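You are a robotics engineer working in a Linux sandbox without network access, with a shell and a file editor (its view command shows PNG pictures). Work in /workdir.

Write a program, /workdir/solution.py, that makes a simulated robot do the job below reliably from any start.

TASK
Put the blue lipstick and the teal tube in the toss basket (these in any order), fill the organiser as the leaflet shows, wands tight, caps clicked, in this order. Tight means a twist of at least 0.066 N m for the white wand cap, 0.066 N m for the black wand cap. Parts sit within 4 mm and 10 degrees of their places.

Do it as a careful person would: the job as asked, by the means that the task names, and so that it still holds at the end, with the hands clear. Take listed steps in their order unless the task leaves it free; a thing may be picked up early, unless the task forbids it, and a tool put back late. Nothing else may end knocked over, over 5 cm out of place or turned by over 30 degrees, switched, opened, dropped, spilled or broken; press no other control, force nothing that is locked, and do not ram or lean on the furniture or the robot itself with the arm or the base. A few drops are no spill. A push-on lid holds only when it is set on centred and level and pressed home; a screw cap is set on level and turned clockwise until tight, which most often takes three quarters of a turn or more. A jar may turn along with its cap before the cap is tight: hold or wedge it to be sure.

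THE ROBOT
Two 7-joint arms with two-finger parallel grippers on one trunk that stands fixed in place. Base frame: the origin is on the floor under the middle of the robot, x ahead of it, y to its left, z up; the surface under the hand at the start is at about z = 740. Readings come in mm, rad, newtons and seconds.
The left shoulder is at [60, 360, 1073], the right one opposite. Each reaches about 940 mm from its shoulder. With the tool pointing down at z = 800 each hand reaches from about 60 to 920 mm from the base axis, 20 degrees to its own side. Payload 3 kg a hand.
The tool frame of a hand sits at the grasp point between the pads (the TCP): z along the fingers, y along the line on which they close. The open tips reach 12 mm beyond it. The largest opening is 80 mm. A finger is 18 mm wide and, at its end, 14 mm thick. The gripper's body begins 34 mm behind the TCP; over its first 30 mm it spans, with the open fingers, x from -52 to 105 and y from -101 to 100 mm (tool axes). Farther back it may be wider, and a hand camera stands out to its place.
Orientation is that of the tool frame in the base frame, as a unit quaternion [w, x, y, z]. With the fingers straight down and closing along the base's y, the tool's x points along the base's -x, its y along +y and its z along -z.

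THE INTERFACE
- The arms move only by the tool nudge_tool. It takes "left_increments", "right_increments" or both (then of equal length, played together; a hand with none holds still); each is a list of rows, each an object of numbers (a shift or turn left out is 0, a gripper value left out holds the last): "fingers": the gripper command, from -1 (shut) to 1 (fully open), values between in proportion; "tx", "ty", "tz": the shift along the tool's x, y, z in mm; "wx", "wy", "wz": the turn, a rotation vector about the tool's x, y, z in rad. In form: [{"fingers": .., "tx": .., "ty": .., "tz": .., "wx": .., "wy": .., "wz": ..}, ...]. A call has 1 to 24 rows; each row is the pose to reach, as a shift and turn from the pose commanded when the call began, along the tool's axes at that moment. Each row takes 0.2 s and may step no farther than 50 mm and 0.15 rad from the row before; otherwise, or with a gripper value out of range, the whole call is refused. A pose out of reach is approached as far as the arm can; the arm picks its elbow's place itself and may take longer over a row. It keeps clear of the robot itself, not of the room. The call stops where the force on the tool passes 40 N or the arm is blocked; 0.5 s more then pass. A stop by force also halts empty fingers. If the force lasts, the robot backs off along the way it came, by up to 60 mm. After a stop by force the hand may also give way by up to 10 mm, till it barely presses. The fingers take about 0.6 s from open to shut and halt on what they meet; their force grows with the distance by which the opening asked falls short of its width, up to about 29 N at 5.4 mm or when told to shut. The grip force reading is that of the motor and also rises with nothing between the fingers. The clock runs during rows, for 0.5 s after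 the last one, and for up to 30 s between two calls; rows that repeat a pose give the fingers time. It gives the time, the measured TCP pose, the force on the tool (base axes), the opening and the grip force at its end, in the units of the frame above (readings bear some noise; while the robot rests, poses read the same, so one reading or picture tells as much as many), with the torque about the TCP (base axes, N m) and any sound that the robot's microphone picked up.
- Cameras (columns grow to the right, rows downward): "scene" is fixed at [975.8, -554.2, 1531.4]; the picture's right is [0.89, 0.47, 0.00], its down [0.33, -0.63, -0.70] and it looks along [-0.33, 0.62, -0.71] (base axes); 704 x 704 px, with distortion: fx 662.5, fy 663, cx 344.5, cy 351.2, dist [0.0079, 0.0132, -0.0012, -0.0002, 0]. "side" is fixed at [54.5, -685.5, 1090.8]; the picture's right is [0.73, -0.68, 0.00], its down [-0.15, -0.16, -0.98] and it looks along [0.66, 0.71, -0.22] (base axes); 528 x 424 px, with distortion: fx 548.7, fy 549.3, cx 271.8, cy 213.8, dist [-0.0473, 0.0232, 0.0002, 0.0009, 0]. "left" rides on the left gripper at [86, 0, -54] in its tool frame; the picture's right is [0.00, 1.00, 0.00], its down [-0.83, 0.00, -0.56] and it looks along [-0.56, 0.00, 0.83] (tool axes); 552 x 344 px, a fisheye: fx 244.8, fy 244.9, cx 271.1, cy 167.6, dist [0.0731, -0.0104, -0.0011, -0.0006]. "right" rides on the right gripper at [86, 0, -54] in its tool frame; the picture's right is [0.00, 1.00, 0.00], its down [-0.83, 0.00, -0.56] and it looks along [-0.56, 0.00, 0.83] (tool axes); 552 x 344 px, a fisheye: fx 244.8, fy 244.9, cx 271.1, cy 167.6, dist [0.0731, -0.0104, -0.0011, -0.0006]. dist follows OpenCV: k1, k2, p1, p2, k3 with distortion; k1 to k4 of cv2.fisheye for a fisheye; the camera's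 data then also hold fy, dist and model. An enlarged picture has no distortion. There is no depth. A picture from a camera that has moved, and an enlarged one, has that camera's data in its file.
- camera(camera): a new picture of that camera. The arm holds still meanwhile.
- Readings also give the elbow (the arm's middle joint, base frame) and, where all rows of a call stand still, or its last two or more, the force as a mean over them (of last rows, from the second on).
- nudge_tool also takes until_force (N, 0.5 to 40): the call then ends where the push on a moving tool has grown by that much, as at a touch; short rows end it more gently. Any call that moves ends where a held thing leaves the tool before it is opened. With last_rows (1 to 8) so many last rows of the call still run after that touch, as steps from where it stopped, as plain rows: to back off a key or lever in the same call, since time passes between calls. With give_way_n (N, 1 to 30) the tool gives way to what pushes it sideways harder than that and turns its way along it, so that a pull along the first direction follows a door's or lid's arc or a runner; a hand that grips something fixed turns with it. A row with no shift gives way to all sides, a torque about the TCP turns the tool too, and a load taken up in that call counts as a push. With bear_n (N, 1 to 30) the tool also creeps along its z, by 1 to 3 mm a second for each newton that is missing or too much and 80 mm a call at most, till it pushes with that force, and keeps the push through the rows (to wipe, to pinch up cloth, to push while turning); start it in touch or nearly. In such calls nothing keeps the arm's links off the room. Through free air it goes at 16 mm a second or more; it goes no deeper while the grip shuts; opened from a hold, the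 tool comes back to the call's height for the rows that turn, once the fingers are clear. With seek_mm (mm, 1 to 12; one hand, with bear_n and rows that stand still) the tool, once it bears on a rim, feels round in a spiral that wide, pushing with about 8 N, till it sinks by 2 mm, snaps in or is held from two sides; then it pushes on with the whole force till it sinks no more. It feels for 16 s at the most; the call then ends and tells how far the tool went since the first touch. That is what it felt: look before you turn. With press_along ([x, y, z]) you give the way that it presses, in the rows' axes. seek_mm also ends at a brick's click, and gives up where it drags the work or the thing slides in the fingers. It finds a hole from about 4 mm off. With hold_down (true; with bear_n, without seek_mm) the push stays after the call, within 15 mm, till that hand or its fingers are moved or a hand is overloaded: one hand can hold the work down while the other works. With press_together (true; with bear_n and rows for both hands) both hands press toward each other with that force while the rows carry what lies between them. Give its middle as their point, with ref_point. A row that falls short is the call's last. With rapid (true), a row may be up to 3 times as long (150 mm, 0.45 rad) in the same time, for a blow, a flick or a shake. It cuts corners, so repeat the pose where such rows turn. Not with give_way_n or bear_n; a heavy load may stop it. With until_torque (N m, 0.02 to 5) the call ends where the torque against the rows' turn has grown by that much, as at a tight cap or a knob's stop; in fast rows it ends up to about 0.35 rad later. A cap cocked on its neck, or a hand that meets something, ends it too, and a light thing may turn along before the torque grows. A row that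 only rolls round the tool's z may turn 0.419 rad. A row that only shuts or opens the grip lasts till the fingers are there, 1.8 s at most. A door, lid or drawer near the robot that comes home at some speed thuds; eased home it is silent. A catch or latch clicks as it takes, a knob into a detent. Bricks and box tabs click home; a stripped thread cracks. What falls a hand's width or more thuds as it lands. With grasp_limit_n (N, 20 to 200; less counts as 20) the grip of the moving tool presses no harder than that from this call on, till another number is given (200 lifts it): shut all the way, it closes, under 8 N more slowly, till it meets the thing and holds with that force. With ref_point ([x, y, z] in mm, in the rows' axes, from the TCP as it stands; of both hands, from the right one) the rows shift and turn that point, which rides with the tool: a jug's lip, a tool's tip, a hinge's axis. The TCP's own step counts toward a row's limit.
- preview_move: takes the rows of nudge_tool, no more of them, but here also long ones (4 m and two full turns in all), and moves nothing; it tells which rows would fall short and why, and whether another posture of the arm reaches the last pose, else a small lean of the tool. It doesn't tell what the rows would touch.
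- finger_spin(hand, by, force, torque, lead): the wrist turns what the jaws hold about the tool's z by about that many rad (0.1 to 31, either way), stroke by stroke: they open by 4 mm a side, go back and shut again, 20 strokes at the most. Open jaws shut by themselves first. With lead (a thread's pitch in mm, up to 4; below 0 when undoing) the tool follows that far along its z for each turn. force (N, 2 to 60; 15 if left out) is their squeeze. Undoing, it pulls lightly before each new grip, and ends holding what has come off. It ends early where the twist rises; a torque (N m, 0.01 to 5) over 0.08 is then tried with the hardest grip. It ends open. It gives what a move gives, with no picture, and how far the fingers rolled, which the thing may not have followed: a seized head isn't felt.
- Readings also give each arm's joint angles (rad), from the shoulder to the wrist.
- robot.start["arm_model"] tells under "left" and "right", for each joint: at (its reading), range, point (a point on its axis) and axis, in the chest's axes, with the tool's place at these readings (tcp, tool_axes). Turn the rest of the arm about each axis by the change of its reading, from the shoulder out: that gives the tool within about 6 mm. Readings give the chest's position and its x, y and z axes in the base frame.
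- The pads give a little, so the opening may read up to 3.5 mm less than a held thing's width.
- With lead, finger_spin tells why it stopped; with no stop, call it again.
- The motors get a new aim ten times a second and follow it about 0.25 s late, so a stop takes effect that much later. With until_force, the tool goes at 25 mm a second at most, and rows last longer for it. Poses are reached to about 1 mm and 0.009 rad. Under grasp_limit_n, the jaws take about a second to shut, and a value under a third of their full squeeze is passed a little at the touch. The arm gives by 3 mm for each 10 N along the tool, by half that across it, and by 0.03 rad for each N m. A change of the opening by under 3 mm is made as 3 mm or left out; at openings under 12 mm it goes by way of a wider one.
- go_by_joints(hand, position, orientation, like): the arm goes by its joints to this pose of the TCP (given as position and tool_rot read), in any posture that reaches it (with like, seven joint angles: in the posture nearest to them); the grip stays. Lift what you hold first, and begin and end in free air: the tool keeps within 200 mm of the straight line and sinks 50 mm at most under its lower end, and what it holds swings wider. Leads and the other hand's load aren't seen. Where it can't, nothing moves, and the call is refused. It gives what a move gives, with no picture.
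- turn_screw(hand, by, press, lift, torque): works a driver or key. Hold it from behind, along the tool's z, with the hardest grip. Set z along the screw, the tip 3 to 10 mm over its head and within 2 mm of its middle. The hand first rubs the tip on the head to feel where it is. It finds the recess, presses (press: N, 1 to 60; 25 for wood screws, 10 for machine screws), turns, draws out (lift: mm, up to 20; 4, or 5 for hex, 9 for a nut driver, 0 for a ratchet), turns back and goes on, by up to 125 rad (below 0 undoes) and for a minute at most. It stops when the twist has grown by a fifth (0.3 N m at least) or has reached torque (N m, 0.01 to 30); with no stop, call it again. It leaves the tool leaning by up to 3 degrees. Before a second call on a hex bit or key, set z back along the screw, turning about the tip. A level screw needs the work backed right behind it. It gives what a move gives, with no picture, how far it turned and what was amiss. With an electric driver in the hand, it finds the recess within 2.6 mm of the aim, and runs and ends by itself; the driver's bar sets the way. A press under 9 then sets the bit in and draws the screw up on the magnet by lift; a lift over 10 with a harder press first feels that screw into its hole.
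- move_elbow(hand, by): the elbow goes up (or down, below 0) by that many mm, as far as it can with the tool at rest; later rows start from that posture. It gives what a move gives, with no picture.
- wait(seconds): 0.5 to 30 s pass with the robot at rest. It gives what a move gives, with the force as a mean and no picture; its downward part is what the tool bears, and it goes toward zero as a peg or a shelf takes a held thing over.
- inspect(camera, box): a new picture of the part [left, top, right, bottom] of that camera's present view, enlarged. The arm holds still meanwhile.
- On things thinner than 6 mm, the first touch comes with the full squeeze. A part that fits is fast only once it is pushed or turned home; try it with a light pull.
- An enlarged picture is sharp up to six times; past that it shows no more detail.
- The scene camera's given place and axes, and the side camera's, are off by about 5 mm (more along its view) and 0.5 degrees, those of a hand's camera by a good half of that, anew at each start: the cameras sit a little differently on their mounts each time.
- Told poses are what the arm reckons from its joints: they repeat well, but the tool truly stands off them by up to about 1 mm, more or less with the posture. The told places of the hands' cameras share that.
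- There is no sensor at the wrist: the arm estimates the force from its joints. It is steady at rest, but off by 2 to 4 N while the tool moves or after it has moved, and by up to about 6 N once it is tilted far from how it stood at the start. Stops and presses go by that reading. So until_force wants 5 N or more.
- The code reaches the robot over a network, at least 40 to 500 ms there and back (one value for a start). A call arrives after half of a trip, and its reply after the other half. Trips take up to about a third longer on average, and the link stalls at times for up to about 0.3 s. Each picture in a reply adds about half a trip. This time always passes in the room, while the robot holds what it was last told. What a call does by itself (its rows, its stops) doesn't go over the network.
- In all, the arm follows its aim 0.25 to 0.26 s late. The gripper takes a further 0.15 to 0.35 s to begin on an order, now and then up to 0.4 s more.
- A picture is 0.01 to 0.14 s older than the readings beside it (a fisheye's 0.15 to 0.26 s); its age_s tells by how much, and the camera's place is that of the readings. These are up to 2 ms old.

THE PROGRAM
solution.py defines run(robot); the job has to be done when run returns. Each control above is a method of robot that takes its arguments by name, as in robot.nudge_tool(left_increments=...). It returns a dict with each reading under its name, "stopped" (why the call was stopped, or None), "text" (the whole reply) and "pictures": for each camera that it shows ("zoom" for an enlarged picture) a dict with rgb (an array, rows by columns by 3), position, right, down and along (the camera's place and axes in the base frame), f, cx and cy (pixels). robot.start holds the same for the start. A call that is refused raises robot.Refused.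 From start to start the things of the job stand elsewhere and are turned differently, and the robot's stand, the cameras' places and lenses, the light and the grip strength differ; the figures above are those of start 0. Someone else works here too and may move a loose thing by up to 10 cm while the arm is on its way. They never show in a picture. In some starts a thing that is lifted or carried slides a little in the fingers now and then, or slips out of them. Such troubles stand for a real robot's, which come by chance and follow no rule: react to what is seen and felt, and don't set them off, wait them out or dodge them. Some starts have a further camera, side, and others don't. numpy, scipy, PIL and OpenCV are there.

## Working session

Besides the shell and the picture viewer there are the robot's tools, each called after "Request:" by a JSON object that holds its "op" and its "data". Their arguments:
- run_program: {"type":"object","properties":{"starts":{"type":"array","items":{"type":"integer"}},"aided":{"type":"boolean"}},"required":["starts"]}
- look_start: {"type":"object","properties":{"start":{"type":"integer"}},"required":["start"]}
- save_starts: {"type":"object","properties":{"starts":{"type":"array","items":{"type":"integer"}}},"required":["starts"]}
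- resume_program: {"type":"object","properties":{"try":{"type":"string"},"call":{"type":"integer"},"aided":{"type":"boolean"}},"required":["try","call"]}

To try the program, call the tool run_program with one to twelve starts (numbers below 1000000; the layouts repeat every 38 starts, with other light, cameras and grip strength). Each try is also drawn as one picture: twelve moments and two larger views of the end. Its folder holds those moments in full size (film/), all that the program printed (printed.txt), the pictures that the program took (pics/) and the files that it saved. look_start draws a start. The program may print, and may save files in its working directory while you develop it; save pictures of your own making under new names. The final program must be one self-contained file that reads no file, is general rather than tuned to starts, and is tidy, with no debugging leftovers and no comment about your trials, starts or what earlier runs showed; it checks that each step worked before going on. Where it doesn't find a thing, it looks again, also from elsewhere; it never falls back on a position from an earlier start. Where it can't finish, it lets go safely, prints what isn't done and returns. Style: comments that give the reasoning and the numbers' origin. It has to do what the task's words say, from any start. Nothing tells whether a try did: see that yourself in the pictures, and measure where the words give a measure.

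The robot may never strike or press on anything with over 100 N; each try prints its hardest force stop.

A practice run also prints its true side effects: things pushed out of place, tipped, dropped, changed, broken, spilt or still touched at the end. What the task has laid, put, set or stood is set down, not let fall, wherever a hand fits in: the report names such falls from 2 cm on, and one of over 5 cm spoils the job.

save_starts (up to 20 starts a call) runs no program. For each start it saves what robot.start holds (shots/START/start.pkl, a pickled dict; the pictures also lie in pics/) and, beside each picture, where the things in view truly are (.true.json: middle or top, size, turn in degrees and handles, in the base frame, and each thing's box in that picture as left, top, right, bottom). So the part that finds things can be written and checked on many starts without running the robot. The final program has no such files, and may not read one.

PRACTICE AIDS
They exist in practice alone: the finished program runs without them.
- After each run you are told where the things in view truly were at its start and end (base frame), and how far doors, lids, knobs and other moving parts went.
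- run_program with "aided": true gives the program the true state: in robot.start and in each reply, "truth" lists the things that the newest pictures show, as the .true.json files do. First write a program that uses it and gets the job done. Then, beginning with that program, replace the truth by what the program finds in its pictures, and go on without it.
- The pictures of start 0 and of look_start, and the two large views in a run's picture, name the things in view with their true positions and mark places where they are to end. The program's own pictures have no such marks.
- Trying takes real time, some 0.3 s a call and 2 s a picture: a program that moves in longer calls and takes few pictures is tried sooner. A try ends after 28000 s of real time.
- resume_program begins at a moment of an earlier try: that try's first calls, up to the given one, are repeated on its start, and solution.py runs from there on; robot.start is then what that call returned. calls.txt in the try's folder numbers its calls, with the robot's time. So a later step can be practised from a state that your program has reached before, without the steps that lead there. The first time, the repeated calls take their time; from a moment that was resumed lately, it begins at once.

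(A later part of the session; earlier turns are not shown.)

```bash
cd /workdir && tail -n +241 src/f*.py; cat src/z_dev.py; ps aux | grep -v grep | grep python
```

```text
        for step in range(20):
            left = target - arm.load().foot
            above = arm.load().foot[2] - goal.entry
            if goal.base in (None, 'basket') or above < -5:
                arm.slide((left[2] - 8) * Z, 3, until_force=TOUCH)
                break
            reply = arm.slide(np.r_[left[:2] * (0.5 if step else 1), -max(2.5, above / 3)], 1.5, until_force=TOUCH)
            if reply['stopped'] or arm.force - free > TOUCH:  # a short call can end before its stop acts
                break
        return arm.load().foot[2] - goal.foot[2]

    def put(self, arm, goal):
        name, base = arm.held.name, self.things.get(goal.base)
        pose = self.room.best_place(arm, arm.held, goal).pose
        if not pose:
            raise Trouble(f'the hand has no room to put the {name}')
        hover = 9 + (base.foot[2] + base.height if base else goal.foot[2] + 20)
        if goal.base not in (None, 'stand'):
            self.over(arm, goal, pose.yaw, TABLE + HIGH)
            # If a new survey has vouched for the place since it was missed, touch will have to do.
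            if not self.aim(arm, goal.base, 8) and name not in self.doubted:
                self.doubted.add(name)
                raise Trouble(f'the {goal.base} is not seen where it was')
            if goal.base != 'basket':
                self.over(arm, self.room.goal(name, goal.base), pose.yaw, hover)
                self.aim(arm, goal.base, 3)
            goal = self.room.goal(name, goal.base)
        self.over(arm, goal, pose.yaw, hover)
        arm.clicked = False
        for offset in PROBES:
            above = self.lower(arm, goal, offset)
            if base and above < -6:
                raise Trouble(f'the {name} meets nothing at its place')
            if above < (8 if base else 25):  # every rim is 20 or more above its floor
                break
            arm.rise_to(arm.pose.position[2] + max(3, goal.entry + 6 - arm.load().foot[2]))
        else:
            raise Trouble(f'the {name} stays {above:.0f} mm above its place')
        self.seat = goal
        if name in CAPS and base:
            self.click(arm)
        self.release(arm, goal)

    def release(self, arm, goal):
        """Lets go, draws the fingers straight up, and checks in a picture that the thing stays."""
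        load, arm.held = arm.load(), None
        body = self.things[load.name] = resting(load.name, (*load.foot[:2], goal.foot[2]), load.yaw, goal.lying)
        if goal.base:
            self.room.bases[load.name] = goal.base
        arm.set_gap(arm.gap + 1 + RELEASE)
        arm.rise_to(body.skin[:, 2].max() + 28)
        if goal.base != 'basket':
            with contextlib.suppress(Trouble):
                return self.examine(arm.zoom(body.skin, 15), load.name, 3)
        self.check(load.name)

    def check(self, name):
        """Makes sure that the thing is where it is believed to be, and forgets it if not."""
        try:
            if self.room.bases.get(name) != 'basket':
                return self.locate(name, 3)
            basket = self.things['basket']
            for _, arm, pose in itertools.islice(self.room.lookouts(basket), 3):
                self.travel(arm, pose)
                if area_in_basket(arm.zoom(basket.skin), name, basket) > 30:  # a tenth of the lipstick's end
                    return
            raise Trouble(f'the {name} is not seen in the basket')
        except Trouble:
            self.room.forget(name)
            raise

    # ------------------------------------------------------------------------- fastening
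    def click(self, arm):
        """Presses a cap home. Its catch takes under 24 N; 40 N would stop the arm."""
        for force in (20, 28):
            if not arm.clicked:
                arm.slide(-14 * Z, 1.5, until_force=force)
        if not arm.clicked:
            raise Trouble(f'the {arm.held.name} did not click')
        self.fastened.add(arm.held.name)

    def press(self, name):
        """For a cap that came to sit on its lipstick without a click."""
        plan = self.room.best_grip(self.things[name], self.room.goal(name, CAPS[name]))
        self.grip(name, plan)
        plan.arm.clicked = False
        self.click(plan.arm)
        self.release(plan.arm, self.seat)

    def stroke(self, arm, sweep):
        """Turns the held cap clockwise by up to `sweep`, and tells whether it came tight: then the
        bottle turns along until its cell stops it, and is turned back square afterwards.
        The twist read is off by up to 0.2 N m, so 0.3 is asked for, twice at the same angle. At
        about 0.4 the square cap pries the jaws apart instead, a mm for every 5 degrees."""
        start, foot, gap, wall = arm.pose, arm.load().foot, arm.gap, -math.inf

        def turned():
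            return start.yaw - arm.pose.yaw

        def roll(to, **options):
            angles = np.linspace(turned(), to, int(abs(to - turned()) / 3) + 3)
            poses = [holding(arm.held, foot - PITCH * angle / 360 * Z, start.yaw - angle) for angle in angles]
            return arm.relative(poses[0], poses[1:], **options)['stopped']

        arm.slide(-0.7 * Z, 1)  # a light push, so that the thread takes
        for _ in range(30):
            end = max(sweep, wall + 6)
            if turned() > end - 2:
                break
            stopped = roll(min(turned() + 20, end), until_torque=0.3)
            pried = max(arm.gap - gap, 0)
            met = turned() - 5 * pried
            if pried > 1 or stopped and abs(met - wall) < 2.5:
                roll(met - PLAY)
                return True
            if stopped and met > wall:
                wall = met
                roll(wall - 8)
        return False

    def tighten(self, name):
        """The thread takes a turn and a half. A stop long before that is tried with a new grip."""
        stops = 0
        while self.turned[name] < 1100:
            plan, sweep = self.room.best_stroke(self.things[name], self.active)
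            self.grip(name, plan, KINDS[name].width + REGRIP, force=20)
            arm, yaw = plan.arm, plan.arm.pose.yaw
            stops = stops + 1 if self.stroke(arm, sweep) else 0
            self.turned[name] += max(yaw - arm.pose.yaw, 20)
            self.release(arm, self.seat._replace(foot=self.seat.foot - PITCH * min(self.turned[name] / 360, 1.5) * Z))
            if stops > (self.turned[name] < 450):
                return self.fastened.add(name)
        raise Trouble(f'the {name} turns without coming tight')

    # ------------------------------------------------------------------------- the whole
    def prepare(self):
        """Drags the organiser nearer, once, if the hands could hardly work where it stands, and
        sets aside what they could hardly get at later."""
        if not self.dragged and self.room.organiser_is_awkward():
            self.clear_way('organiser', lambda room: room.best_hook()[0].cost)
            if self.room.best_hook()[0].arm:
                self.drag_organiser()
        for name in self.room.hemmed_in():
            self.move(name, self.room.aside)

    def bring(self, name):
        for _ in range(4):
            if name not in self.things:
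                raise Trouble(f'the {name} is not found')
            if self.room.bases.get(name) == BASES[name]:
                break
            self.clear_way(name, lambda room: room.route(name)[1].cost)
            self.move(name, self.room.route)
        else:
            raise Trouble(f'the {name} does not get to its place')
        if name in WANDS and name not in self.fastened:
            self.tighten(name)
        if name in CAPS and name not in self.fastened:
            self.press(name)

    def clear_hand(self):
        """Leaves the hand empty and above everything. A thing that has reached its place stays
        there, since it may be fast already; any other is set down."""
        arm = self.active
        with contextlib.suppress(Trouble):  # it may turn out here that the hand is empty
            arm.settle()
        if not arm.held:
            arm.set_gap(max(arm.gap + RELEASE, 24))
            return arm.rise_to(TABLE + 200)
        if self.seat:
            return self.release(arm, self.seat)
        arm.rise_to(TABLE + 200)
        self.put(arm, self.room.resting_place(arm.held.name))

    def recover(self, name=None):
        """After a mishap: a thing that is gone may have fallen into its place; else all is sought anew."""
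        hand = self.active.pose.position
        self.clear_hand()
        if name and name not in self.things and BASES[name] in self.things:
            place = self.room.goal(name, BASES[name])
            if np.linalg.norm((hand - place.foot)[:2]) < 90:
                self.things[name], self.room.bases[name] = resting(name, place.foot, place.yaw or 0), place.base
                with contextlib.suppress(Trouble):
                    return self.check(name)
        self.look_around()

    def persist(self, step, *name):
        """Tries a step up to six times, and tells whether it worked."""
        for _ in range(6):
            try:
                if self.unsure:
                    self.recover(*name)
                self.unsure = False
                step(*name)
                return True
            except self.failures as trouble:
                print(f'Looking again: {trouble}.')
                self.unsure = True
        return False

    def work(self):
        """The steps have an order, so the first that can't be done ends the work."""
        self.persist(self.prepare)
        for name in ORDER:
            if not self.persist(self.bring, name):
                break
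            self.done.append(name)

    def withdraw(self):
        """Leaves both hands empty and at home. What can't be put anywhere else is set down
        straight below the hand, by touch."""
        arm = self.active
        with contextlib.suppress(*self.failures):
            self.clear_hand()
        with contextlib.suppress(*self.failures):
            if arm.held:
                arm.slide((TABLE - 10 - arm.load().foot[2]) * Z, 10, until_force=TOUCH)
                arm.held = None
                self.clear_hand()
            for arm in self.arms:
                self.park(arm)


def run(robot):
    job = Job(robot)
    try:
        job.work()
    finally:
        job.withdraw()
        missing = [name for name in ORDER if name not in job.done]
        print(f"Not done: {', '.join(missing)}." if missing else 'All is in its place.')


# ============================================================ development tail (not in the final program)
import pickle,time,traceback,os
np.set_printoptions(precision=1,suppress=True,linewidth=200)
def log(*a): print(*a,file=open('log.txt','a'))
TN={'gold cap':'gold lipstick cap','black cap':'black lipstick cap','red cap':'red lipstick cap','gold lipstick':'gold satin lipstick','black lipstick':'black satin lipstick','red lipstick':'red satin lipstick','green lipstick':'green satin lipstick','organiser':'marble organiser','basket':'toss basket'}
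class Spy:
    def __init__(s,r): s.r=r; s.start=r.start; s.Refused=r.Refused; s.n=0; s.T={t['name']:t for t in r.start.get('truth',[])}; s.clock=0; s.hook=None; s.inh=None
    def __getattr__(s,k):
        def call(**a):
            if s.hook: s.hook()
            r=getattr(s.r,k)(**a); s.n+=1; s.clock=r.get('clock',s.clock)
            ex=[l for l in r['text'].split('\n') if l.startswith(('heard','stopped')) or 'short' in l]
            if k=='nudge_tool':
                h='left' if 'left_increments' in a else 'right'; rows=a[h+'_increments']; o={x:y for x,y in a.items() if 'incr' not in x}
                log('      #%d %s %d rows'%(s.n,h[0],len(rows)),o or '','f=%.2f'%rows[0]['fingers'] if 'fingers' in rows[0] else '',r[h+'_position'],'y%.0f'%(bearing(Rotation.from_quat(np.roll(r[h+'_tool_rot'],-1)).as_matrix()[:,1])-90),'F',r[h+'_ft_force'],'M',r[h+'_moment'][2],'gap',r[h+'_finger_gap'],'J %.1f %.1f %.1f %.1f e%d'%(*np.array(r[h+'_joint angles'])[[0,2,4,6]],r[h+'_elbow'][2]),[e[:70] for e in ex] or '')
            elif k=='go_by_joints': log('  unwind #%d'%s.n,a['hand'],r[a['hand']+'_joint angles'],ex)
            elif ex: log('      #%d'%s.n,k,ex)
            for t in r.get('truth',[]):
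                o=s.T.get(t['name']); c=lambda t:np.array(t.get('centre') or t['top'])
                if o and (np.linalg.norm(c(o)-c(t))>3 or abs(o.get('tilt',0)-t.get('tilt',0))>3) and not any(a.held and TN.get(a.held.name,a.held.name)==t['name'] for a in s.job.arms):
                    log('   !! #%d moved'%s.n,t['name'],c(o),'->',c(t),'tilt',t.get('tilt'),'yaw',t['yaw'])
                s.T[t['name']]=t
                for A in s.job.arms:
                    if A.held and TN.get(A.held.name,A.held.name)==t['name'] and A.hand+'_position' in r:
                        R=Rotation.from_quat(np.roll(r[A.hand+'_tool_rot'],-1)).as_matrix(); p=(c(t)-r[A.hand+'_position'])@R
                        if s.inh and s.inh[0]==t['name'] and np.linalg.norm(p-s.inh[1])>2:
                            log('   ~~ #%d slid'%s.n,t['name'],(p-s.inh[1])@A.held.axes,'tilt',t.get('tilt'),'expected %.0f'%np.degrees(np.arccos(np.clip((R@A.held.axes)[2,2],-1,1))),'foot z %.0f'%(r[A.hand+'_position']+R@A.held.foot)[2],'held %.0fs'%(s.clock-s.inh[2])); s.inh=t['name'],p,s.inh[2]
                        elif not s.inh or s.inh[0]!=t['name']: s.inh=t['name'],p,s.clock
            if not any(A.held for A in s.job.arms): s.inh=None
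            return r
        return call
    def vs(s,b):
        t=s.T.get(TN.get(b.name,b.name))
        if not t: return ''
        c=np.array(t.get('centre') or t['top']); m=b.point(b.height/2*Z) if 'centre' in t else b.foot
        s.err=np.abs(m-c).max()
        return 'err %s dyaw %.0f ttilt %s'%(m-c,wrap(b.yaw-t['yaw'],b.kind.period or 1e-9),t.get('tilt'))
_run=run
def run(robot):
    spy=Spy(robot); kept=[]
    def keep(tag,view,bodies,others):
        p=dict(view.picture); p['rgb']=cv2.imencode('.jpg',p['rgb'],[1,97])[1]
        kept.append(dict(tag=tag,n=spy.n,pic=p,tool=view.tool,white=view.white,eye=view.eye,axes=view.axes,bodies=[(b.name,b.foot,b.axes) for b in bodies],others=[(b.name,b.foot,b.axes) for b in others],T=dict(spy.T)))
    def wrap_(cls,name,before=None,after=None):
        f=getattr(cls,name); static=isinstance(cls.__dict__[name],staticmethod)
        def g(*a,**k):
            if before: before(*a,**k)
            r=f(*a,**k)
            if after: after(r,*a,**k)
            return r
        setattr(cls,name,staticmethod(g) if static else g)
    G=globals(); fe=G['fit_resting']; last=[]
    def fit_edges_(views,body,others,*a,**k):
        f=fe(views,body,others,*a,**k); last.append((body,f)); return f
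    G['fit_resting']=fit_edges_
    fh=G['fit_held']
    def fit_held_(view,load,*a):
        f=fh(view,load,*a); last.append((load,f)); return f
    G['fit_held']=fit_held_
    def tried(name):
        f=getattr(Job,name)
        def g(job,*a,**k):
            last.clear(); view=[x for x in a if isinstance(x,View)][0]
            try: return f(job,*a,**k)
            finally:
                for b,x in last: log('    #%d'%spy.n,name,b.name,'q %.2f'%x.quality,'shift',x.body.foot-b.foot,spy.vs(x.body),'like %.2f'%looks_like([view],x.body) if x.body.kind.bands else '')
                if last: keep(name,view,[last[0][0]]+[x.body for b,x in last],job.room.others())
        setattr(Job,name,g)
    tried('examine'); tried('examine_load')
    P=lambda p:'%s %s yaw %.0f tilt %.0f cost %.1f'%(p.arm.hand,p.pose.position,p.pose.yaw,p.pose.tilt,p.cost) if p.arm else 'none'
    wrap_(Job,'__init__',lambda j,r:setattr(spy,'job',j))
    wrap_(Job,'bring',lambda j,n:log('== #%d t=%.0f'%(spy.n,spy.clock),n))
    wrap_(Job,'grip',lambda j,n,p,*a,**k:log('  grip',n,P(p)),lambda r,j,n,p,*a,**k:log('  gripped',r,p.arm.gap))
    wrap_(Job,'put',lambda j,arm,g:log('  put to',g.base,g.foot))
    wrap_(Job,'drag_organiser',lambda j:log('  drag',j.things['organiser'].foot),lambda r,j:log('  dragged',j.things['organiser'].foot,spy.vs(j.things['organiser'])))
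    wrap_(Room,'renew',lambda room,f:log('  renew',f.body.name,'q %.2f'%f.quality,spy.vs(f.body)))
    wrap_(Job,'lower',after=lambda r,j,arm,goal,off:log('  lower',off,'above %.1f'%r,'tip off',(arm.load().foot-goal.foot)[:2],'yaw %.0f tilt %.0f'%arm.pose[1:],spy.vs(arm.load())))
    wrap_(Job,'stroke',after=lambda r,j,arm,sw:log('  stroke done',r,'yaw %.0f'%arm.pose.yaw,'tip z %.1f'%arm.load().foot[2]))
    ab=G['area_in_basket']; G['area_in_basket']=lambda *a:(lambda r:(log('  basket area',a[1],r),r)[1])(ab(*a))
    def saveviews(r,j):
        if j.surveys>1:
            for v in sum(r,[]): keep('survey%d'%j.surveys,v,[],j.room.others())
    wrap_(Job,'survey',after=saveviews)
    wrap_(Job,'calibrate',after=lambda r,j,arm,o:log('  mount',arm.hand,arm.mount,spy.vs(r)))
    wrap_(Job,'find_loose',after=lambda r,j,v:log('  found',j.room.leaflet[0],'missing',[n for n in ORDER if n not in j.things],[(n,b.lying,spy.vs(b)) for n,b in j.things.items() if spy.vs(b) and (b.lying or spy.err>4)]))
    wrap_(Trouble,'__init__',lambda t,m:log('  TROUBLE #%d'%spy.n,m)) if '__init__' in Trouble.__dict__ else setattr(Trouble,'__init__',lambda t,m:log('  TROUBLE #%d'%spy.n,m))
    t0=time.time()
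    try: _run(spy)
    except Exception as e: log(traceback.format_exc()); print('EXC',repr(e)[:200])
    j=spy.job; print('done %d/15'%len(j.done),'calls',spy.n,'real %.0f cpu %.0f'%(time.time()-t0,time.process_time())); log('END done',len(j.done),spy.n,spy.clock)
    log('FINAL',[(n,t.get('centre'),t['yaw'],t.get('tilt')) for n,t in spy.T.items()])
    pickle.dump(kept,open('kept.pkl','wb'))
```

```bash
cd /workdir && cat lg.py; echo; grep -n "drag\|!!\|TROUBLE\|renew\|found\|mount\|^==" runs/023_start28/log.txt | cut -c1-260 | head -60; cat runs/023_start28/printed.txt | head -20
```

```text
import sys,re
# lg.py run from to [all]
L=open('/workdir/runs/%s/log.txt'%sys.argv[1]).read().split('\n'); a,b=int(sys.argv[2]),int(sys.argv[3]); n=0
for l in L:
    m=re.search(r'#(\d+)',l)
    if m: n=int(m.group(1))
    if a<=n<=b and (len(sys.argv)>4 or not l.startswith('      #') or 'heard' in l) and not l.startswith(('FINAL','  File','    ~','    ^')):
        print(re.sub(r'\s+',' ',l.replace("{'until_force': ",'uf').replace('the force on the tool changed by as much','TOUCH').replace('stopped in ',''))[:190])

25:  mount right [ 0.  -2.9  2.1  0.8 -0.6  3.6] err [ 0.1 -1.2  0. ] dyaw 0 ttilt 0
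31:  mount left [ 1.5 -1.2 -0.1 -3.1 -3.2 -0.8] err [-1.2 -0.8  0. ] dyaw 0 ttilt 0
32:  renew organiser q 0.20 err [ 0.3 -1.   0. ] dyaw 0 ttilt 0
33:  renew basket q 0.82 err [-0.6 -1.2 -2. ] dyaw -1 ttilt None
34:  renew stand q 0.71 
35:  found [920.8  22.  740. ] missing [] []
36:  drag [821.8   9.2 740. ]
39:   !! #72 moved marble organiser [823.  10. 755.] -> [785.  66. 755.] tilt 0 yaw 90.0
40:   !! #73 moved marble organiser [785.  66. 755.] -> [771.  84. 755.] tilt 0 yaw 90.0
41:  TROUBLE #75 the organiser is not seen where it was
62:  renew organiser q 0.21 err [-1.  -0.2  0. ] dyaw -0 ttilt 0
63:  renew basket q 0.80 err [-0.  -1.7 -2. ] dyaw -1 ttilt None
64:  renew stand q 0.73 
65:  found [920.8  22.  740. ] missing [] []
85:  drag [770.   83.8 740. ]
92:   !! #146 moved marble organiser [771.  84. 755.] -> [737.  69. 755.] tilt 0 yaw 90.0
95:   !! #148 moved marble organiser [737.  69. 755.] -> [734.  68. 755.] tilt 0 yaw 90.0
98:  dragged [732.8  67.6 740. ] err [-1.2 -0.4  0. ] dyaw -0 ttilt 0
99:== #151 t=286 blue lipstick
123:== #176 t=347 teal tube
148:== #202 t=396 pink lip cream
180:== #235 t=442 orange lip cream
213:== #269 t=493 purple lip cream
265:== #323 t=578 brown lip cream
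298:== #356 t=630 white wand cap
449:      #513 r 8 rows {'until_torque': 0.3}  [707.8, 6.8, 845.4] y68 F [1.3, 0.0, 0.1] M 0.1 gap 18.8 J 0.4 0.2 -0.2 -0.6 e1207 ['stopped in row 4 (right hand): the torque grew by the amount asked; th']
451:      #515 r 8 rows {'until_torque': 0.3}  [707.5, 7.3, 845.2] y69 F [2.7, 1.0, 0.4] M 0.02 gap 18.6 J 0.4 0.2 -0.2 -0.6 e1206 ['stopped in row 5 (right hand): the torque grew by the amount asked; th']
457:== #520 t=871 black wand cap
491:  TROUBLE #555 the black wand cap is hidden
594:      #661 l 8 rows {'until_torque': 0.3}  [707.1, 87.3, 846.1] y-111 F [2.3, 1.1, 0.7] M 0.26 gap 18.6 J 0.2 0.2 -0.2 -1.4 e1248 ['stopped in row 8 (left hand): the torque grew by the amount asked; the']
596:      #663 l 8 rows {'until_torque': 0.3}  [707.4, 87.6, 846.2] y-111 F [1.6, 0.6, -0.5] M 0.21 gap 18.6 J 0.2 0.2 -0.2 -1.4 e1248 ['stopped in row 5 (left hand): the torque grew by the amount asked; the']
602:== #668 t=1102 gold lipstick
632:  TROUBLE #700 the gold lipstick is hidden
635:== #703 t=1150 black lipstick
665:  TROUBLE #734 the black lipstick is hidden
668:== #737 t=1195 red lipstick
698:  TROUBLE #769 the red lipstick is hidden
701:== #772 t=1242 green lipstick
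732:== #804 t=1283 gold cap
738:  TROUBLE #811 the gold cap is hidden
775:== #846 t=1354 black cap
811:== #881 t=1403 red cap
Looking again: the organiser is not seen where it was.
All is in its place.
done 15/15 calls 921 real 1388 cpu 135
```

```bash
cd /workdir && grep -n "drag\|!!\|TROUBLE\|renew\|found\|mount\|^==\|~~" runs/023_start22/log.txt | cut -c1-260 | head -80
```

```text
25:  mount right [-2.5 -1.9 -2.1 -5.   2.  -6.3] err [ 0.2 -1.4  0. ] dyaw -0 ttilt 0
31:  mount left [-1.3 -0.4 -2.3 -8.6  2.6  2.3] err [-1.1 -0.3  0. ] dyaw -0 ttilt 0
32:  renew organiser q 0.48 err [-0.9 -1.9 -0. ] dyaw -1 ttilt 0
33:  renew basket q 0.88 err [-0.1 -1.  -2. ] dyaw -1 ttilt None
34:  renew stand q 0.70 
35:  found [916.  88. 740.] missing [] []
36:== #70 t=124 blue lipstick
78:== #113 t=232 teal tube
103:== #137 t=286 pink lip cream
134:== #168 t=332 orange lip cream
165:== #198 t=375 purple lip cream
199:== #232 t=438 brown lip cream
230:== #264 t=483 white wand cap
302:   ~~ #339 slid white wand cap [-1.5  1.6  0. ] tilt 2 expected 0 foot z 763 held 21s
324:   ~~ #360 slid white wand cap [-1.1  1.5  0.8] tilt 2 expected 0 foot z 762 held 16s
342:      #379 r 8 rows {'until_torque': 0.3}  [593.8, 62.3, 846.1] y-247 F [0.2, 0.1, 0.9] M 0.42 gap 19.7 J 0.0 0.8 -0.7 -0.9 e1229 ['stopped in row 6 (right hand): the torque grew by the amount asked; th']
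348:== #385 t=693 black wand cap
459:      #497 r 8 rows {'until_torque': 0.3}  [654.3, 11.9, 846.2] y-240 F [0.2, 3.2, 2.5] M 0.37 gap 18.5 J 0.1 0.6 -0.6 -1.2 e1229 ['stopped in row 4 (right hand): the torque grew by the amount asked; th']
461:      #499 r 8 rows {'until_torque': 0.3}  [654.2, 12.0, 846.1] y-240 F [1.6, 2.3, 1.5] M 0.16 gap 18.5 J 0.1 0.6 -0.6 -1.2 e1229 ['stopped in row 5 (right hand): the torque grew by the amount asked; th']
467:== #505 t=904 gold lipstick
499:== #539 t=960 black lipstick
530:== #571 t=1010 red lipstick
561:== #604 t=1062 green lipstick
592:== #635 t=1111 gold cap
600:  TROUBLE #645 the right arm fell short of a pose
622:  renew organiser q 0.55 err [-0.2 -0.1 -0. ] dyaw -0 ttilt 0
623:  renew basket q 0.85 err [-0.2 -0.7 -2. ] dyaw -0 ttilt None
624:  found [916.  88. 740.] missing [] []
625:== #691 t=1238 gold cap
635:   !! #701 moved green satin lipstick [655. -46. 788.] -> [656. -43. 789.] tilt 10 yaw -52.0
636:  TROUBLE #701 a move was stopped: stopped in row 5 (right hand): the arm was blocked (forearm on something outside); the commanded pose is now the measured one
639:   !! #705 moved green satin lipstick [655. -44. 789.] -> [654. -49. 788.] tilt 0 yaw -51.0
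659:  renew organiser q 0.47 err [-0.9 -1.8 -0. ] dyaw -0 ttilt 0
660:  renew basket q 0.84 err [ 0.6 -1.1 -2. ] dyaw -0 ttilt None
661:  found [916.  88. 740.] missing [] []
662:== #748 t=1368 gold cap
671:   !! #757 moved green satin lipstick [655. -49. 788.] -> [655. -46. 789.] tilt 4 yaw -51.0
673:   !! #758 moved green satin lipstick [655. -46. 789.] -> [656. -43. 789.] tilt 11 yaw -49.0
674:  TROUBLE #758 a move was stopped: stopped in row 5 (right hand): the arm was blocked (forearm on something outside); the commanded pose is now the measured one
677:   !! #761 moved green satin lipstick [655. -43. 789.] -> [655. -49. 788.] tilt 0 yaw -50.0
699:  renew organiser q 0.50 err [-0.6 -2.  -0. ] dyaw 0 ttilt 0
700:  renew basket q 0.85 err [-0.  -1.1 -2. ] dyaw -1 ttilt None
701:  found [916.  88. 740.] missing [] []
702:== #806 t=1504 gold cap
714:   !! #819 moved green satin lipstick [656. -48. 788.] -> [657. -45. 789.] tilt 8 yaw -48.0
715:  TROUBLE #819 a move was stopped: stopped in row 4 (right hand): the arm was blocked (forearm on something outside); the commanded pose is now the measured one
718:   !! #823 moved green satin lipstick [657. -45. 789.] -> [655. -49. 788.] tilt 0 yaw -50.0
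738:  renew organiser q 0.55 err [-0.4 -1.  -0. ] dyaw -0 ttilt 0
739:  renew basket q 0.83 err [ 0.  -0.9 -2. ] dyaw -1 ttilt None
740:  found [916.  88. 740.] missing [] []
741:== #866 t=1642 gold cap
751:   !! #876 moved green satin lipstick [655. -47. 788.] -> [657. -45. 789.] tilt 8 yaw -48.0
752:  TROUBLE #876 a move was stopped: stopped in row 4 (right hand): the arm was blocked (forearm on something outside); the commanded pose is now the measured one
755:   !! #880 moved green satin lipstick [657. -45. 789.] -> [654. -49. 788.] tilt 0 yaw -48.0
775:  renew organiser q 0.49 err [-0.9 -1.6 -0. ] dyaw -0 ttilt 0
776:  renew basket q 0.85 err [ 0.5 -0.9 -2. ] dyaw -0 ttilt None
777:  found [916.  88. 740.] missing [] []
778:== #924 t=1772 gold cap
787:   !! #934 moved green satin lipstick [655. -49. 788.] -> [655. -45. 789.] tilt 5 yaw -48.0
789:   !! #935 moved green satin lipstick [655. -45. 789.] -> [656. -42. 789.] tilt 12 yaw -47.0
790:  TROUBLE #935 a move was stopped: stopped in row 5 (right hand): the arm was blocked (forearm on something outside); the commanded pose is now the measured one
793:   !! #938 moved green satin lipstick [655. -42. 789.] -> [655. -50. 788.] tilt 0 yaw -49.0
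```

```bash
cd /workdir && grep -n "drag\|!!\|TROUBLE\|renew\|found\|mount\|^==\|~~\|grip" runs/023_start23/log.txt | cut -c1-260 | head -80
```

```text
25:  mount right [ 2.2  2.6 -2.4  0.  -3.7  4. ] err [-0.6 -0.2  0. ] dyaw -0 ttilt 0
31:  mount left [-1.6  3.9  5.  -3.5 -3.1 -3.2] err [0.3 0.7 0. ] dyaw 0 ttilt 0
32:  renew organiser q 0.20 err [-0.1  0.6  0. ] dyaw -0 ttilt 0
33:  renew basket q 0.80 err [ 0.1 -0.9 -2. ] dyaw -0 ttilt None
34:  renew stand q 0.74 
35:  found [871.2  70.  740. ] missing [] []
36:== #71 t=123 blue lipstick
39:  grip blue lipstick left [717.1 335.1 793. ] yaw -27 tilt 15 cost 1.0
46:  gripped True 14.2
60:== #95 t=202 teal tube
64:  grip teal tube left [836.2 242.4 798. ] yaw -14 tilt 25 cost 3.2
71:  gripped False 21.8
75:   ~~ #109 slid teal tube [ -36.2   71.3 -155. ] tilt 98 expected 0 foot z 860 held 3s
76:  TROUBLE #109 the teal tube slipped out of the fingers
96:  renew organiser q 0.26 err [-0.4 -0.3  0. ] dyaw -1 ttilt 0
97:  renew basket q 0.85 err [-0.6 -0.8 -2. ] dyaw -0 ttilt None
98:  renew stand q 0.69 
99:  found [871.2  70.  740. ] missing [] [('teal tube', True, 'err [-1.4 -4.4  3.7] dyaw 84 ttilt 98')]
100:== #154 t=310 teal tube
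104:  grip black cap left [828.  81. 779.] yaw -23 tilt 20 cost 1.2
111:  gripped True 18.8
122:  grip teal tube left [816.1  37.6 756.2] yaw -50 tilt 20 cost 13.7
128:  TROUBLE #183 a move was stopped: stopped in row 6 (left hand): the force on the tool changed by as much as was asked; the commanded pose now lies on the row's line, as far along as the tool got
148:  renew organiser q 0.22 err [0.3 0.1 0. ] dyaw 0 ttilt 0
149:  renew basket q 0.77 err [-0.2 -0.8 -2. ] dyaw -1 ttilt None
150:  renew stand q 0.70 
151:  found [871.2  70.  740. ] missing [] [('teal tube', True, 'err [-1.7 -4.7  3.7] dyaw 83 ttilt 98')]
152:== #228 t=473 teal tube
156:  grip teal tube left [815.2  37.3 756.2] yaw -51 tilt 20 cost 14.0
162:  TROUBLE #239 a move was stopped: stopped in row 7 (left hand): the force on the tool changed by as much as was asked; the commanded pose now lies on the row's line, as far along as the tool got
182:  renew organiser q 0.20 err [ 0.2 -0.1  0. ] dyaw -1 ttilt 0
183:  renew basket q 0.81 err [-0.  -1.1 -2. ] dyaw -0 ttilt None
184:  renew stand q 0.73 
185:  found [871.2  70.  740. ] missing [] [('teal tube', True, 'err [-1.3 -4.2  3.7] dyaw 86 ttilt 98')]
186:== #285 t=606 teal tube
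190:  grip teal tube left [805.8  51.7 756.2] yaw -38 tilt 20 cost 14.7
197:  gripped False 20.6
201:   ~~ #299 slid teal tube [133.2  20.  -60.1] tilt 97 expected 90 foot z 883 held 4s
202:  TROUBLE #299 the teal tube slipped out of the fingers
223:  renew organiser q 0.26 err [-0.  -0.4  0. ] dyaw -1 ttilt 0
224:  renew basket q 0.87 err [-0.8 -0.7 -2. ] dyaw -0 ttilt None
225:  renew stand q 0.70 
226:  found [871.2  70.  740. ] missing [] [('teal tube', False, 'err [-31.3  10.   35. ] dyaw 72 ttilt 98')]
227:== #345 t=747 teal tube
229:  TROUBLE #348 the teal tube is not seen where it was
232:  TROUBLE #351 the teal tube is not seen where it was
235:  TROUBLE #354 the teal tube is not seen where it was
237:  TROUBLE #354 the teal tube is not seen where it was
259:  renew organiser q 0.25 err [ 0.5 -0.7  0. ] dyaw 0 ttilt 0
260:  renew basket q 0.76 err [-0.3 -0.8 -2. ] dyaw -1 ttilt None
261:  renew stand q 0.68 
262:  found [871.2  70.  740. ] missing [] [('teal tube', False, 'err [-33.3   2.6  35. ] dyaw 52 ttilt 98')]
263:== #400 t=860 teal tube
265:  TROUBLE #403 the teal tube is not seen where it was
268:  TROUBLE #406 the teal tube is not seen where it was
271:  TROUBLE #409 the teal tube is not seen where it was
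273:  TROUBLE #409 the teal tube is not seen where it was
```

```bash
cd /workdir && python lg.py 023_start23 95 110 a; echo ...; python lg.py 023_start23 176 184 a; echo ...;  python lg.py 023_start23 285 300 a; echo; python lg.py 023_start22 635 646 a; python lg.py 023_start22 691 702 a
```

```text
== #95 t=202 teal tube
 #96 r 15 rows [332.2, -502.0, 1030.3] y0 F [-0.3, -0.1, 0.3] M 0.1 gap 80.0 J -0.5 -0.0 0.0 -0.5 e1361 
 #97 l 18 rows [801.1, 262.9, 890.1] y-30 F [-0.8, 0.2, 0.7] M -0.19 gap 20.2 J 0.1 0.1 0.2 -0.6 e1264 
 #99 examine teal tube q 0.64 shift [ 0.4 -0.4 -0. ] err [ 1.2 -0.6 -0. ] dyaw 0 ttilt 0 like 0.87
 grip teal tube left [836.2 242.4 798. ] yaw -14 tilt 25 cost 3.2
 #100 l 3 rows f=-0.12 [801.1, 262.8, 890.0] y-30 F [-0.9, 0.2, 0.6] M -0.19 gap 35.0 J 0.1 0.1 0.2 -0.6 e1264 
 #101 l 8 rows [836.4, 242.4, 847.3] y-14 F [0.3, 0.5, 1.6] M -0.06 gap 35.0 J 0.2 -0.1 0.2 -0.2 e1216 
 #103 examine teal tube q 0.68 shift [0.6 0.8 0. ] err [ 1.8 0.2 -0. ] dyaw -7 ttilt 0 like 0.94
 #104 l 2 rows [836.3, 243.3, 844.8] y-22 F [0.1, -0.7, 0.8] M -0.1 gap 35.0 J 0.1 0.0 0.2 -0.4 e1216 
 #105 l 10 rows uf8} [837.1, 242.6, 798.8] y-22 F [-1.3, -1.1, 1.8] M -0.13 gap 35.0 J 0.1 0.1 0.2 -0.4 e1186 
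 #106 l 3 rows {'grasp_limit_n': 20} f=-1.00 [837.1, 243.1, 798.4] y-21 F [-1.3, -0.9, 1.8] M -0.12 gap 21.8 J 0.1 0.1 0.2 -0.4 e1186 
 gripped False 21.8
 #108 l 3 rows [836.9, 243.2, 818.0] y-21 F [-0.5, 0.2, 1.0] M -0.06 gap 21.8 J 0.1 0.0 0.2 -0.4 e1199 
 put to basket [ 668.2 -229.2 742. ]
 #109 l 18 rows [735.3, 34.4, 918.2] y-34 F [-1.8, 0.6, 0.2] M -0.06 gap 8.6 J 0.4 0.1 0.1 -0.2 e1279 ['heard: thud', 'row 10 (left hand): the held thing left the tool; the comma']
 ~~ #109 slid teal tube [ -36.2 71.3 -155. ] tilt 98 expected 0 foot z 860 held 3s
 TROUBLE #109 the teal tube slipped out of the fingers
...
 #177 examine teal tube q 0.37 shift [ 1.9 0.3 -0. ] err [-0.5 -4.7 3.7] dyaw 82 ttilt 98 like 0.34
 grip teal tube left [816.1 37.6 756.2] yaw -50 tilt 20 cost 13.7
 #178 l 3 rows f=-0.36 [766.4, 71.5, 889.9] y-30 F [0.1, 0.5, 0.5] M -0.18 gap 24.8 J 0.5 -0.1 0.3 -0.3 e1253 
 #179 l 9 rows [815.6, 38.0, 788.1] y-50 F [0.2, 0.3, 1.5] M 0.0 gap 24.8 J 0.4 0.0 0.2 -0.7 e1128 
 #181 examine teal tube q 0.38 shift [ 0.6 -0. 0. ] err [-1.3 -5.5 3.7] dyaw 80 ttilt 98 like 0.16
 #182 l 1 rows [815.6, 35.8, 785.7] y-52 F [0.8, -0.2, 1.7] M -0.13 gap 24.8 J 0.4 0.0 0.2 -0.7 e1124 
 #183 l 6 rows uf8} [815.6, 37.4, 764.5] y-52 F [1.7, 0.8, 1.9] M -0.08 gap 25.0 J 0.4 0.1 0.2 -0.7 e1108 ['row 6 (left hand): TOUCH']
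 TROUBLE #183 a move was stopped: row 6 (left hand): TOUCH as was asked; the commanded pose now lies on the row's line, as far along as the tool got
...
== #285 t=606 teal tube
 #286 r 16 rows [331.2, -500.5, 1028.7] y0 F [1.2, -0.4, -0.2] M -0.07 gap 80.0 J -0.1 -0.3 -0.3 -0.3 e1351 
 #287 l 19 rows [763.0, 70.1, 891.1] y-30 F [-0.3, -0.2, 0.0] M -0.11 gap 79.7 J 0.5 -0.2 0.3 -0.3 e1255 
 #289 examine teal tube q 0.40 shift [ 3.6 0.7 -0. ] err [-0.8 -5.4 3.7] dyaw 81 ttilt 98 like 0.58
 grip teal tube left [805.8 51.7 756.2] yaw -38 tilt 20 cost 14.7
 #290 l 3 rows f=-0.01 [763.1, 70.1, 891.2] y-30 F [-0.3, -0.4, 0.0] M -0.11 gap 39.7 J 0.5 -0.2 0.3 -0.3 e1255 
 #291 l 8 rows [805.7, 52.0, 787.5] y-38 F [-0.9, 1.0, 2.0] M 0.01 gap 39.7 J 0.4 -0.1 0.3 -0.5 e1152 
 #293 examine teal tube q 0.45 shift [ 0.7 -0.5 -0. ] err [-0.1 -5.9 3.7] dyaw 81 ttilt 98 like 0.06
 #294 l 1 rows [805.8, 51.5, 786.3] y-38 F [-1.2, 0.3, 1.8] M -0.1 gap 39.7 J 0.4 -0.1 0.3 -0.5 e1151 
 #295 l 7 rows uf8} [806.4, 51.1, 756.0] y-38 F [-0.2, 0.8, 0.5] M -0.06 gap 39.7 J 0.4 -0.0 0.3 -0.5 e1128 
 #296 l 3 rows {'grasp_limit_n': 20} f=-1.00 [806.5, 51.1, 756.4] y-38 F [-0.5, 1.3, 1.5] M -0.3 gap 20.6 J 0.4 -0.0 0.3 -0.5 e1128 
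 gripped False 20.6
 #298 l 3 rows [806.3, 51.5, 776.6] y-38 F [-0.4, 0.6, 0.2] M -0.07 gap 20.6 J 0.4 -0.1 0.3 -0.5 e1144 
 put to None [ 390. -120. 749.7]
 #299 l 24 rows [443.8, -75.7, 889.7] y-153 F [0.5, -0.9, 1.6] M -0.17 gap 16.3 J 0.3 0.5 0.1 -2.0 e1325 ['heard: thud', 'row 20 (left hand): the held thing left the tool; the comma']
 ~~ #299 slid teal tube [133.2 20. -60.1] tilt 97 expected 90 foot z 883 held 4s
 TROUBLE #299 the teal tube slipped out of the fingers

 #635 examine green lipstick q 0.87 shift [-0.6 0.1 0. ] err [-0.7 -1.2 -0. ] dyaw 0 ttilt 0 like 0.04
== #635 t=1111 gold cap
 #636 l 22 rows [331.6, 500.8, 1028.9] y-0 F [-1.5, 0.1, 0.8] M 0.05 gap 24.8 J -0.4 -0.1 -0.0 -0.4 e1361 
 #637 r 20 rows [807.0, -61.1, 889.8] y30 F [-0.2, 0.2, 5.1] M -0.13 gap 24.7 J -0.0 0.5 -0.7 0.2 e1209 
 #640 examine gold cap q 0.89 shift [ 0.6 1.7 -0. ] err [ 0.4 -0.4 -0. ] dyaw 0 ttilt 0 like 0.85
 grip gold cap right [885.7 -15.8 783. ] yaw 207 tilt -47 cost 5.4
 #641 r 3 rows f=-0.26 [807.1, -61.3, 890.0] y30 F [-0.1, 0.2, 5.2] M -0.13 gap 29.6 J -0.0 0.5 -0.7 0.2 e1209 
 #642 r 24 rows [806.6, -52.0, 874.5] y-205 F [0.1, 2.2, 1.9] M -0.11 gap 29.6 J 0.0 0.7 -1.1 -1.8 e1163 
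 #643 r 15 rows [888.5, -16.7, 813.9] y-153 F [1.5, 1.6, 6.3] M 0.01 gap 29.6 J 0.1 0.8 -1.2 -2.8 e1012 
 TROUBLE #645 the right arm fell short of a pose
== #691 t=1238 gold cap
 #692 r 15 rows [808.4, -61.7, 891.4] y30 F [0.5, 0.2, 4.6] M -0.13 gap 80.1 J -0.1 0.5 -0.8 0.3 e1205 
 #694 examine gold cap q 0.89 shift [ 0.7 0.8 -0. ] err [ 0.7 -0.4 -0. ] dyaw -0 ttilt 0 like 0.84
 grip gold cap right [886.2 -15.7 783. ] yaw 207 tilt -47 cost 5.5
 #695 r 3 rows f=-0.26 [808.5, -61.8, 891.5] y30 F [0.3, 0.2, 4.6] M -0.13 gap 29.1 J -0.1 0.5 -0.8 0.3 e1205 
 #696 r 24 rows [807.5, -51.7, 875.4] y-205 F [0.8, 0.4, 1.1] M -0.04 gap 29.1 J 0.0 0.7 -1.2 -1.8 e1160 
 #697 r 15 rows [886.8, -16.5, 811.3] y-153 F [0.3, 0.4, 5.5] M -0.08 gap 29.1 J 0.0 0.8 -1.3 -2.8 e1014 
 #699 examine gold cap q 0.88 shift [ 0.6 -0.1 0. ] err [ 0.8 -0.8 -0. ] dyaw -0 ttilt 0 like 0.00
 #700 r 1 rows [887.9, -16.9, 809.3] y-153 F [0.4, 0.7, 5.8] M 0.08 gap 29.1 J 0.1 0.9 -1.2 -2.8 e1009 
 #701 r 6 rows uf8} [893.6, -19.7, 809.5] y-153 F [1.1, 2.0, 6.8] M -0.02 gap 29.1 J 0.1 0.9 -1.2 -2.9 e999 ['row 5 (right hand): the arm was blocked (forearm on somethi']
 !! #701 moved green satin lipstick [655. -46. 788.] -> [656. -43. 789.] tilt 10 yaw -52.0
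 TROUBLE #701 a move was stopped: row 5 (right hand): the arm was blocked (forearm on something outside); the commanded pose is now the measured one
```

```bash
cd /workdir && grep -l "slipped" runs/*/log.txt | while read f; do echo $f; grep -n "slipped\|~~" $f | cut -c1-200 | head -8; done; ls runs | tr '\n' ' '
```

```text
runs/020_start14/log.txt
120:  TROUBLE #167 the orange lip cream slipped out of the fingers
303:   ~~ #387 slid white wand cap [-2.2  0.8  0.6] tilt 2 expected 0 foot z 764 held 19s
328:   ~~ #413 slid white wand cap [-2.   1.1 -0.4] tilt 1 expected 0 foot z 763 held 21s
517:   ~~ #618 slid black satin lipstick [ 0.5 -0.1 -2.8] tilt 0 expected 1 foot z 780 held 13s
runs/023_start23/log.txt
75:   ~~ #109 slid teal tube [ -36.2   71.3 -155. ] tilt 98 expected 0 foot z 860 held 3s
76:  TROUBLE #109 the teal tube slipped out of the fingers
201:   ~~ #299 slid teal tube [133.2  20.  -60.1] tilt 97 expected 90 foot z 883 held 4s
202:  TROUBLE #299 the teal tube slipped out of the fingers
003_start6 004_start0 005_start0 006_start0 007_start0 008_start4 009_start4 010_start4 011_start40 011_start43 011_start45 011_start46 011_start54 011_start60 011_start62 011_start66 011_start67 011_start71 011_start72 011_start74 012_start4 013_start41 013_start43 013_start45 013_start47 013_start54 013_start57 013_start63 013_start66 013_start70 013_start73 014_start0 015_start0 016_start4 017_start1 017_start2 017_start3 017_start4 017_start6 017_start9 018_start4 019_start1 019_start10 019_start11 019_start12 019_start13 019_start14 019_start15 019_start17 019_start18 019_start19 019_start2 019_start3 020_start1 020_start10 020_start11 020_start12 020_start13 020_start14 020_start15 020_start17 020_start18 020_start19 020_start2 020_start3 021_start19 022_start16 022_start23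 022_start28 022_start29 022_start34 022_start5 022_start7 023_start0 023_start16 023_start22 023_start23 023_start28 023_start36 023_start5 023_start8 
```

```bash
cd /workdir && grep -c "left the tool" runs/*/log.txt runs/*/calls.txt 2>/dev/null | grep -v ":0"; for f in $(grep -l "left the tool" runs/*/log.txt); do echo $f; grep -B8 "left the tool" $f | grep -i "grip\|left the tool" | cut -c1-220; done; ls runs/023_start23; head -c 600 runs/023_start23/calls.txt
```

```text
runs/017_start1/log.txt:2
runs/017_start3/log.txt:1
runs/020_start14/log.txt:1
runs/023_start23/log.txt:2
runs/017_start1/log.txt
      #182 l 20 rows   [570.2, -83.4, 954.8] y-116 F [-1.2, 3.1, 0.6] M -0.13 gap 0.0 ['stopped in row 4 (left hand): the held thing left the tool; the comman']
  TROUBLE #182 a move was stopped: stopped in row 4 (left hand): the held thing left the tool; the commanded pose is now the measured one
runs/017_start3/log.txt
      #195 r 1 rows {'until_force': 6}  [620.9, -76.0, 860.6] y-269 F [-1.2, 1.1, 1.2] M 0.24 gap 0.0 ['stopped in row 1 (right hand): the held thing left the tool; the comma']
runs/020_start14/log.txt
      #167 r 3 rows   [750.5, -62.5, 850.6] y79 F [-1.6, -1.1, -0.2] M -0.06 gap 0.0 J 0.0 0.6 -0.6 -0.7 e1184 ['stopped in row 3 (right hand): the held thing left the tool; the comma']
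runs/023_start23/log.txt
  gripped False 21.8
      #109 l 18 rows   [735.3, 34.4, 918.2] y-34 F [-1.8, 0.6, 0.2] M -0.06 gap 8.6 J 0.4 0.1 0.1 -0.2 e1279 ['heard: thud', 'stopped in row 10 (left hand): the held thing left the tool; the comma']
  gripped False 20.6
      #299 l 24 rows   [443.8, -75.7, 889.7] y-153 F [0.5, -0.9, 1.6] M -0.17 gap 16.3 J 0.3 0.5 0.1 -2.0 e1325 ['heard: thud', 'stopped in row 20 (left hand): the held thing left the tool; the comma']
calls.txt
film
film.png
kept.pkl
log.txt
pics
printed.txt
solution.py
1 1.1 s wait
2 2.3 s wait
3 3.6 s nudge_tool
4 4.5 s nudge_tool
5 5.8 s nudge_tool
6 9.2 s nudge_tool
7 12.1 s nudge_tool
8 13.2 s wait
9 13.4 s camera
10 16.4 s nudge_tool
11 17.5 s wait
12 17.7 s camera
13 21.9 s nudge_tool
14 23.1 s wait
15 23.2 s camera
16 28.8 s nudge_tool
17 30.4 s nudge_tool
18 31.6 s wait
19 31.8 s camera
20 36.1 s nudge_tool
21 37.3 s wait
22 37.5 s camera
23 40.4 s nudge_tool
24 41.6 s wait
25 41.8 s camera
26 43.2 s nudge_tool
27 45.7 s nudge_tool
28 48.8 s nudge_tool
29 50.0 s wait
30 50.1 s camera
31 53.1 s nudge_tool
32 54.3 s wait
33 54.4 s camera
34 58.6 s nudg
```

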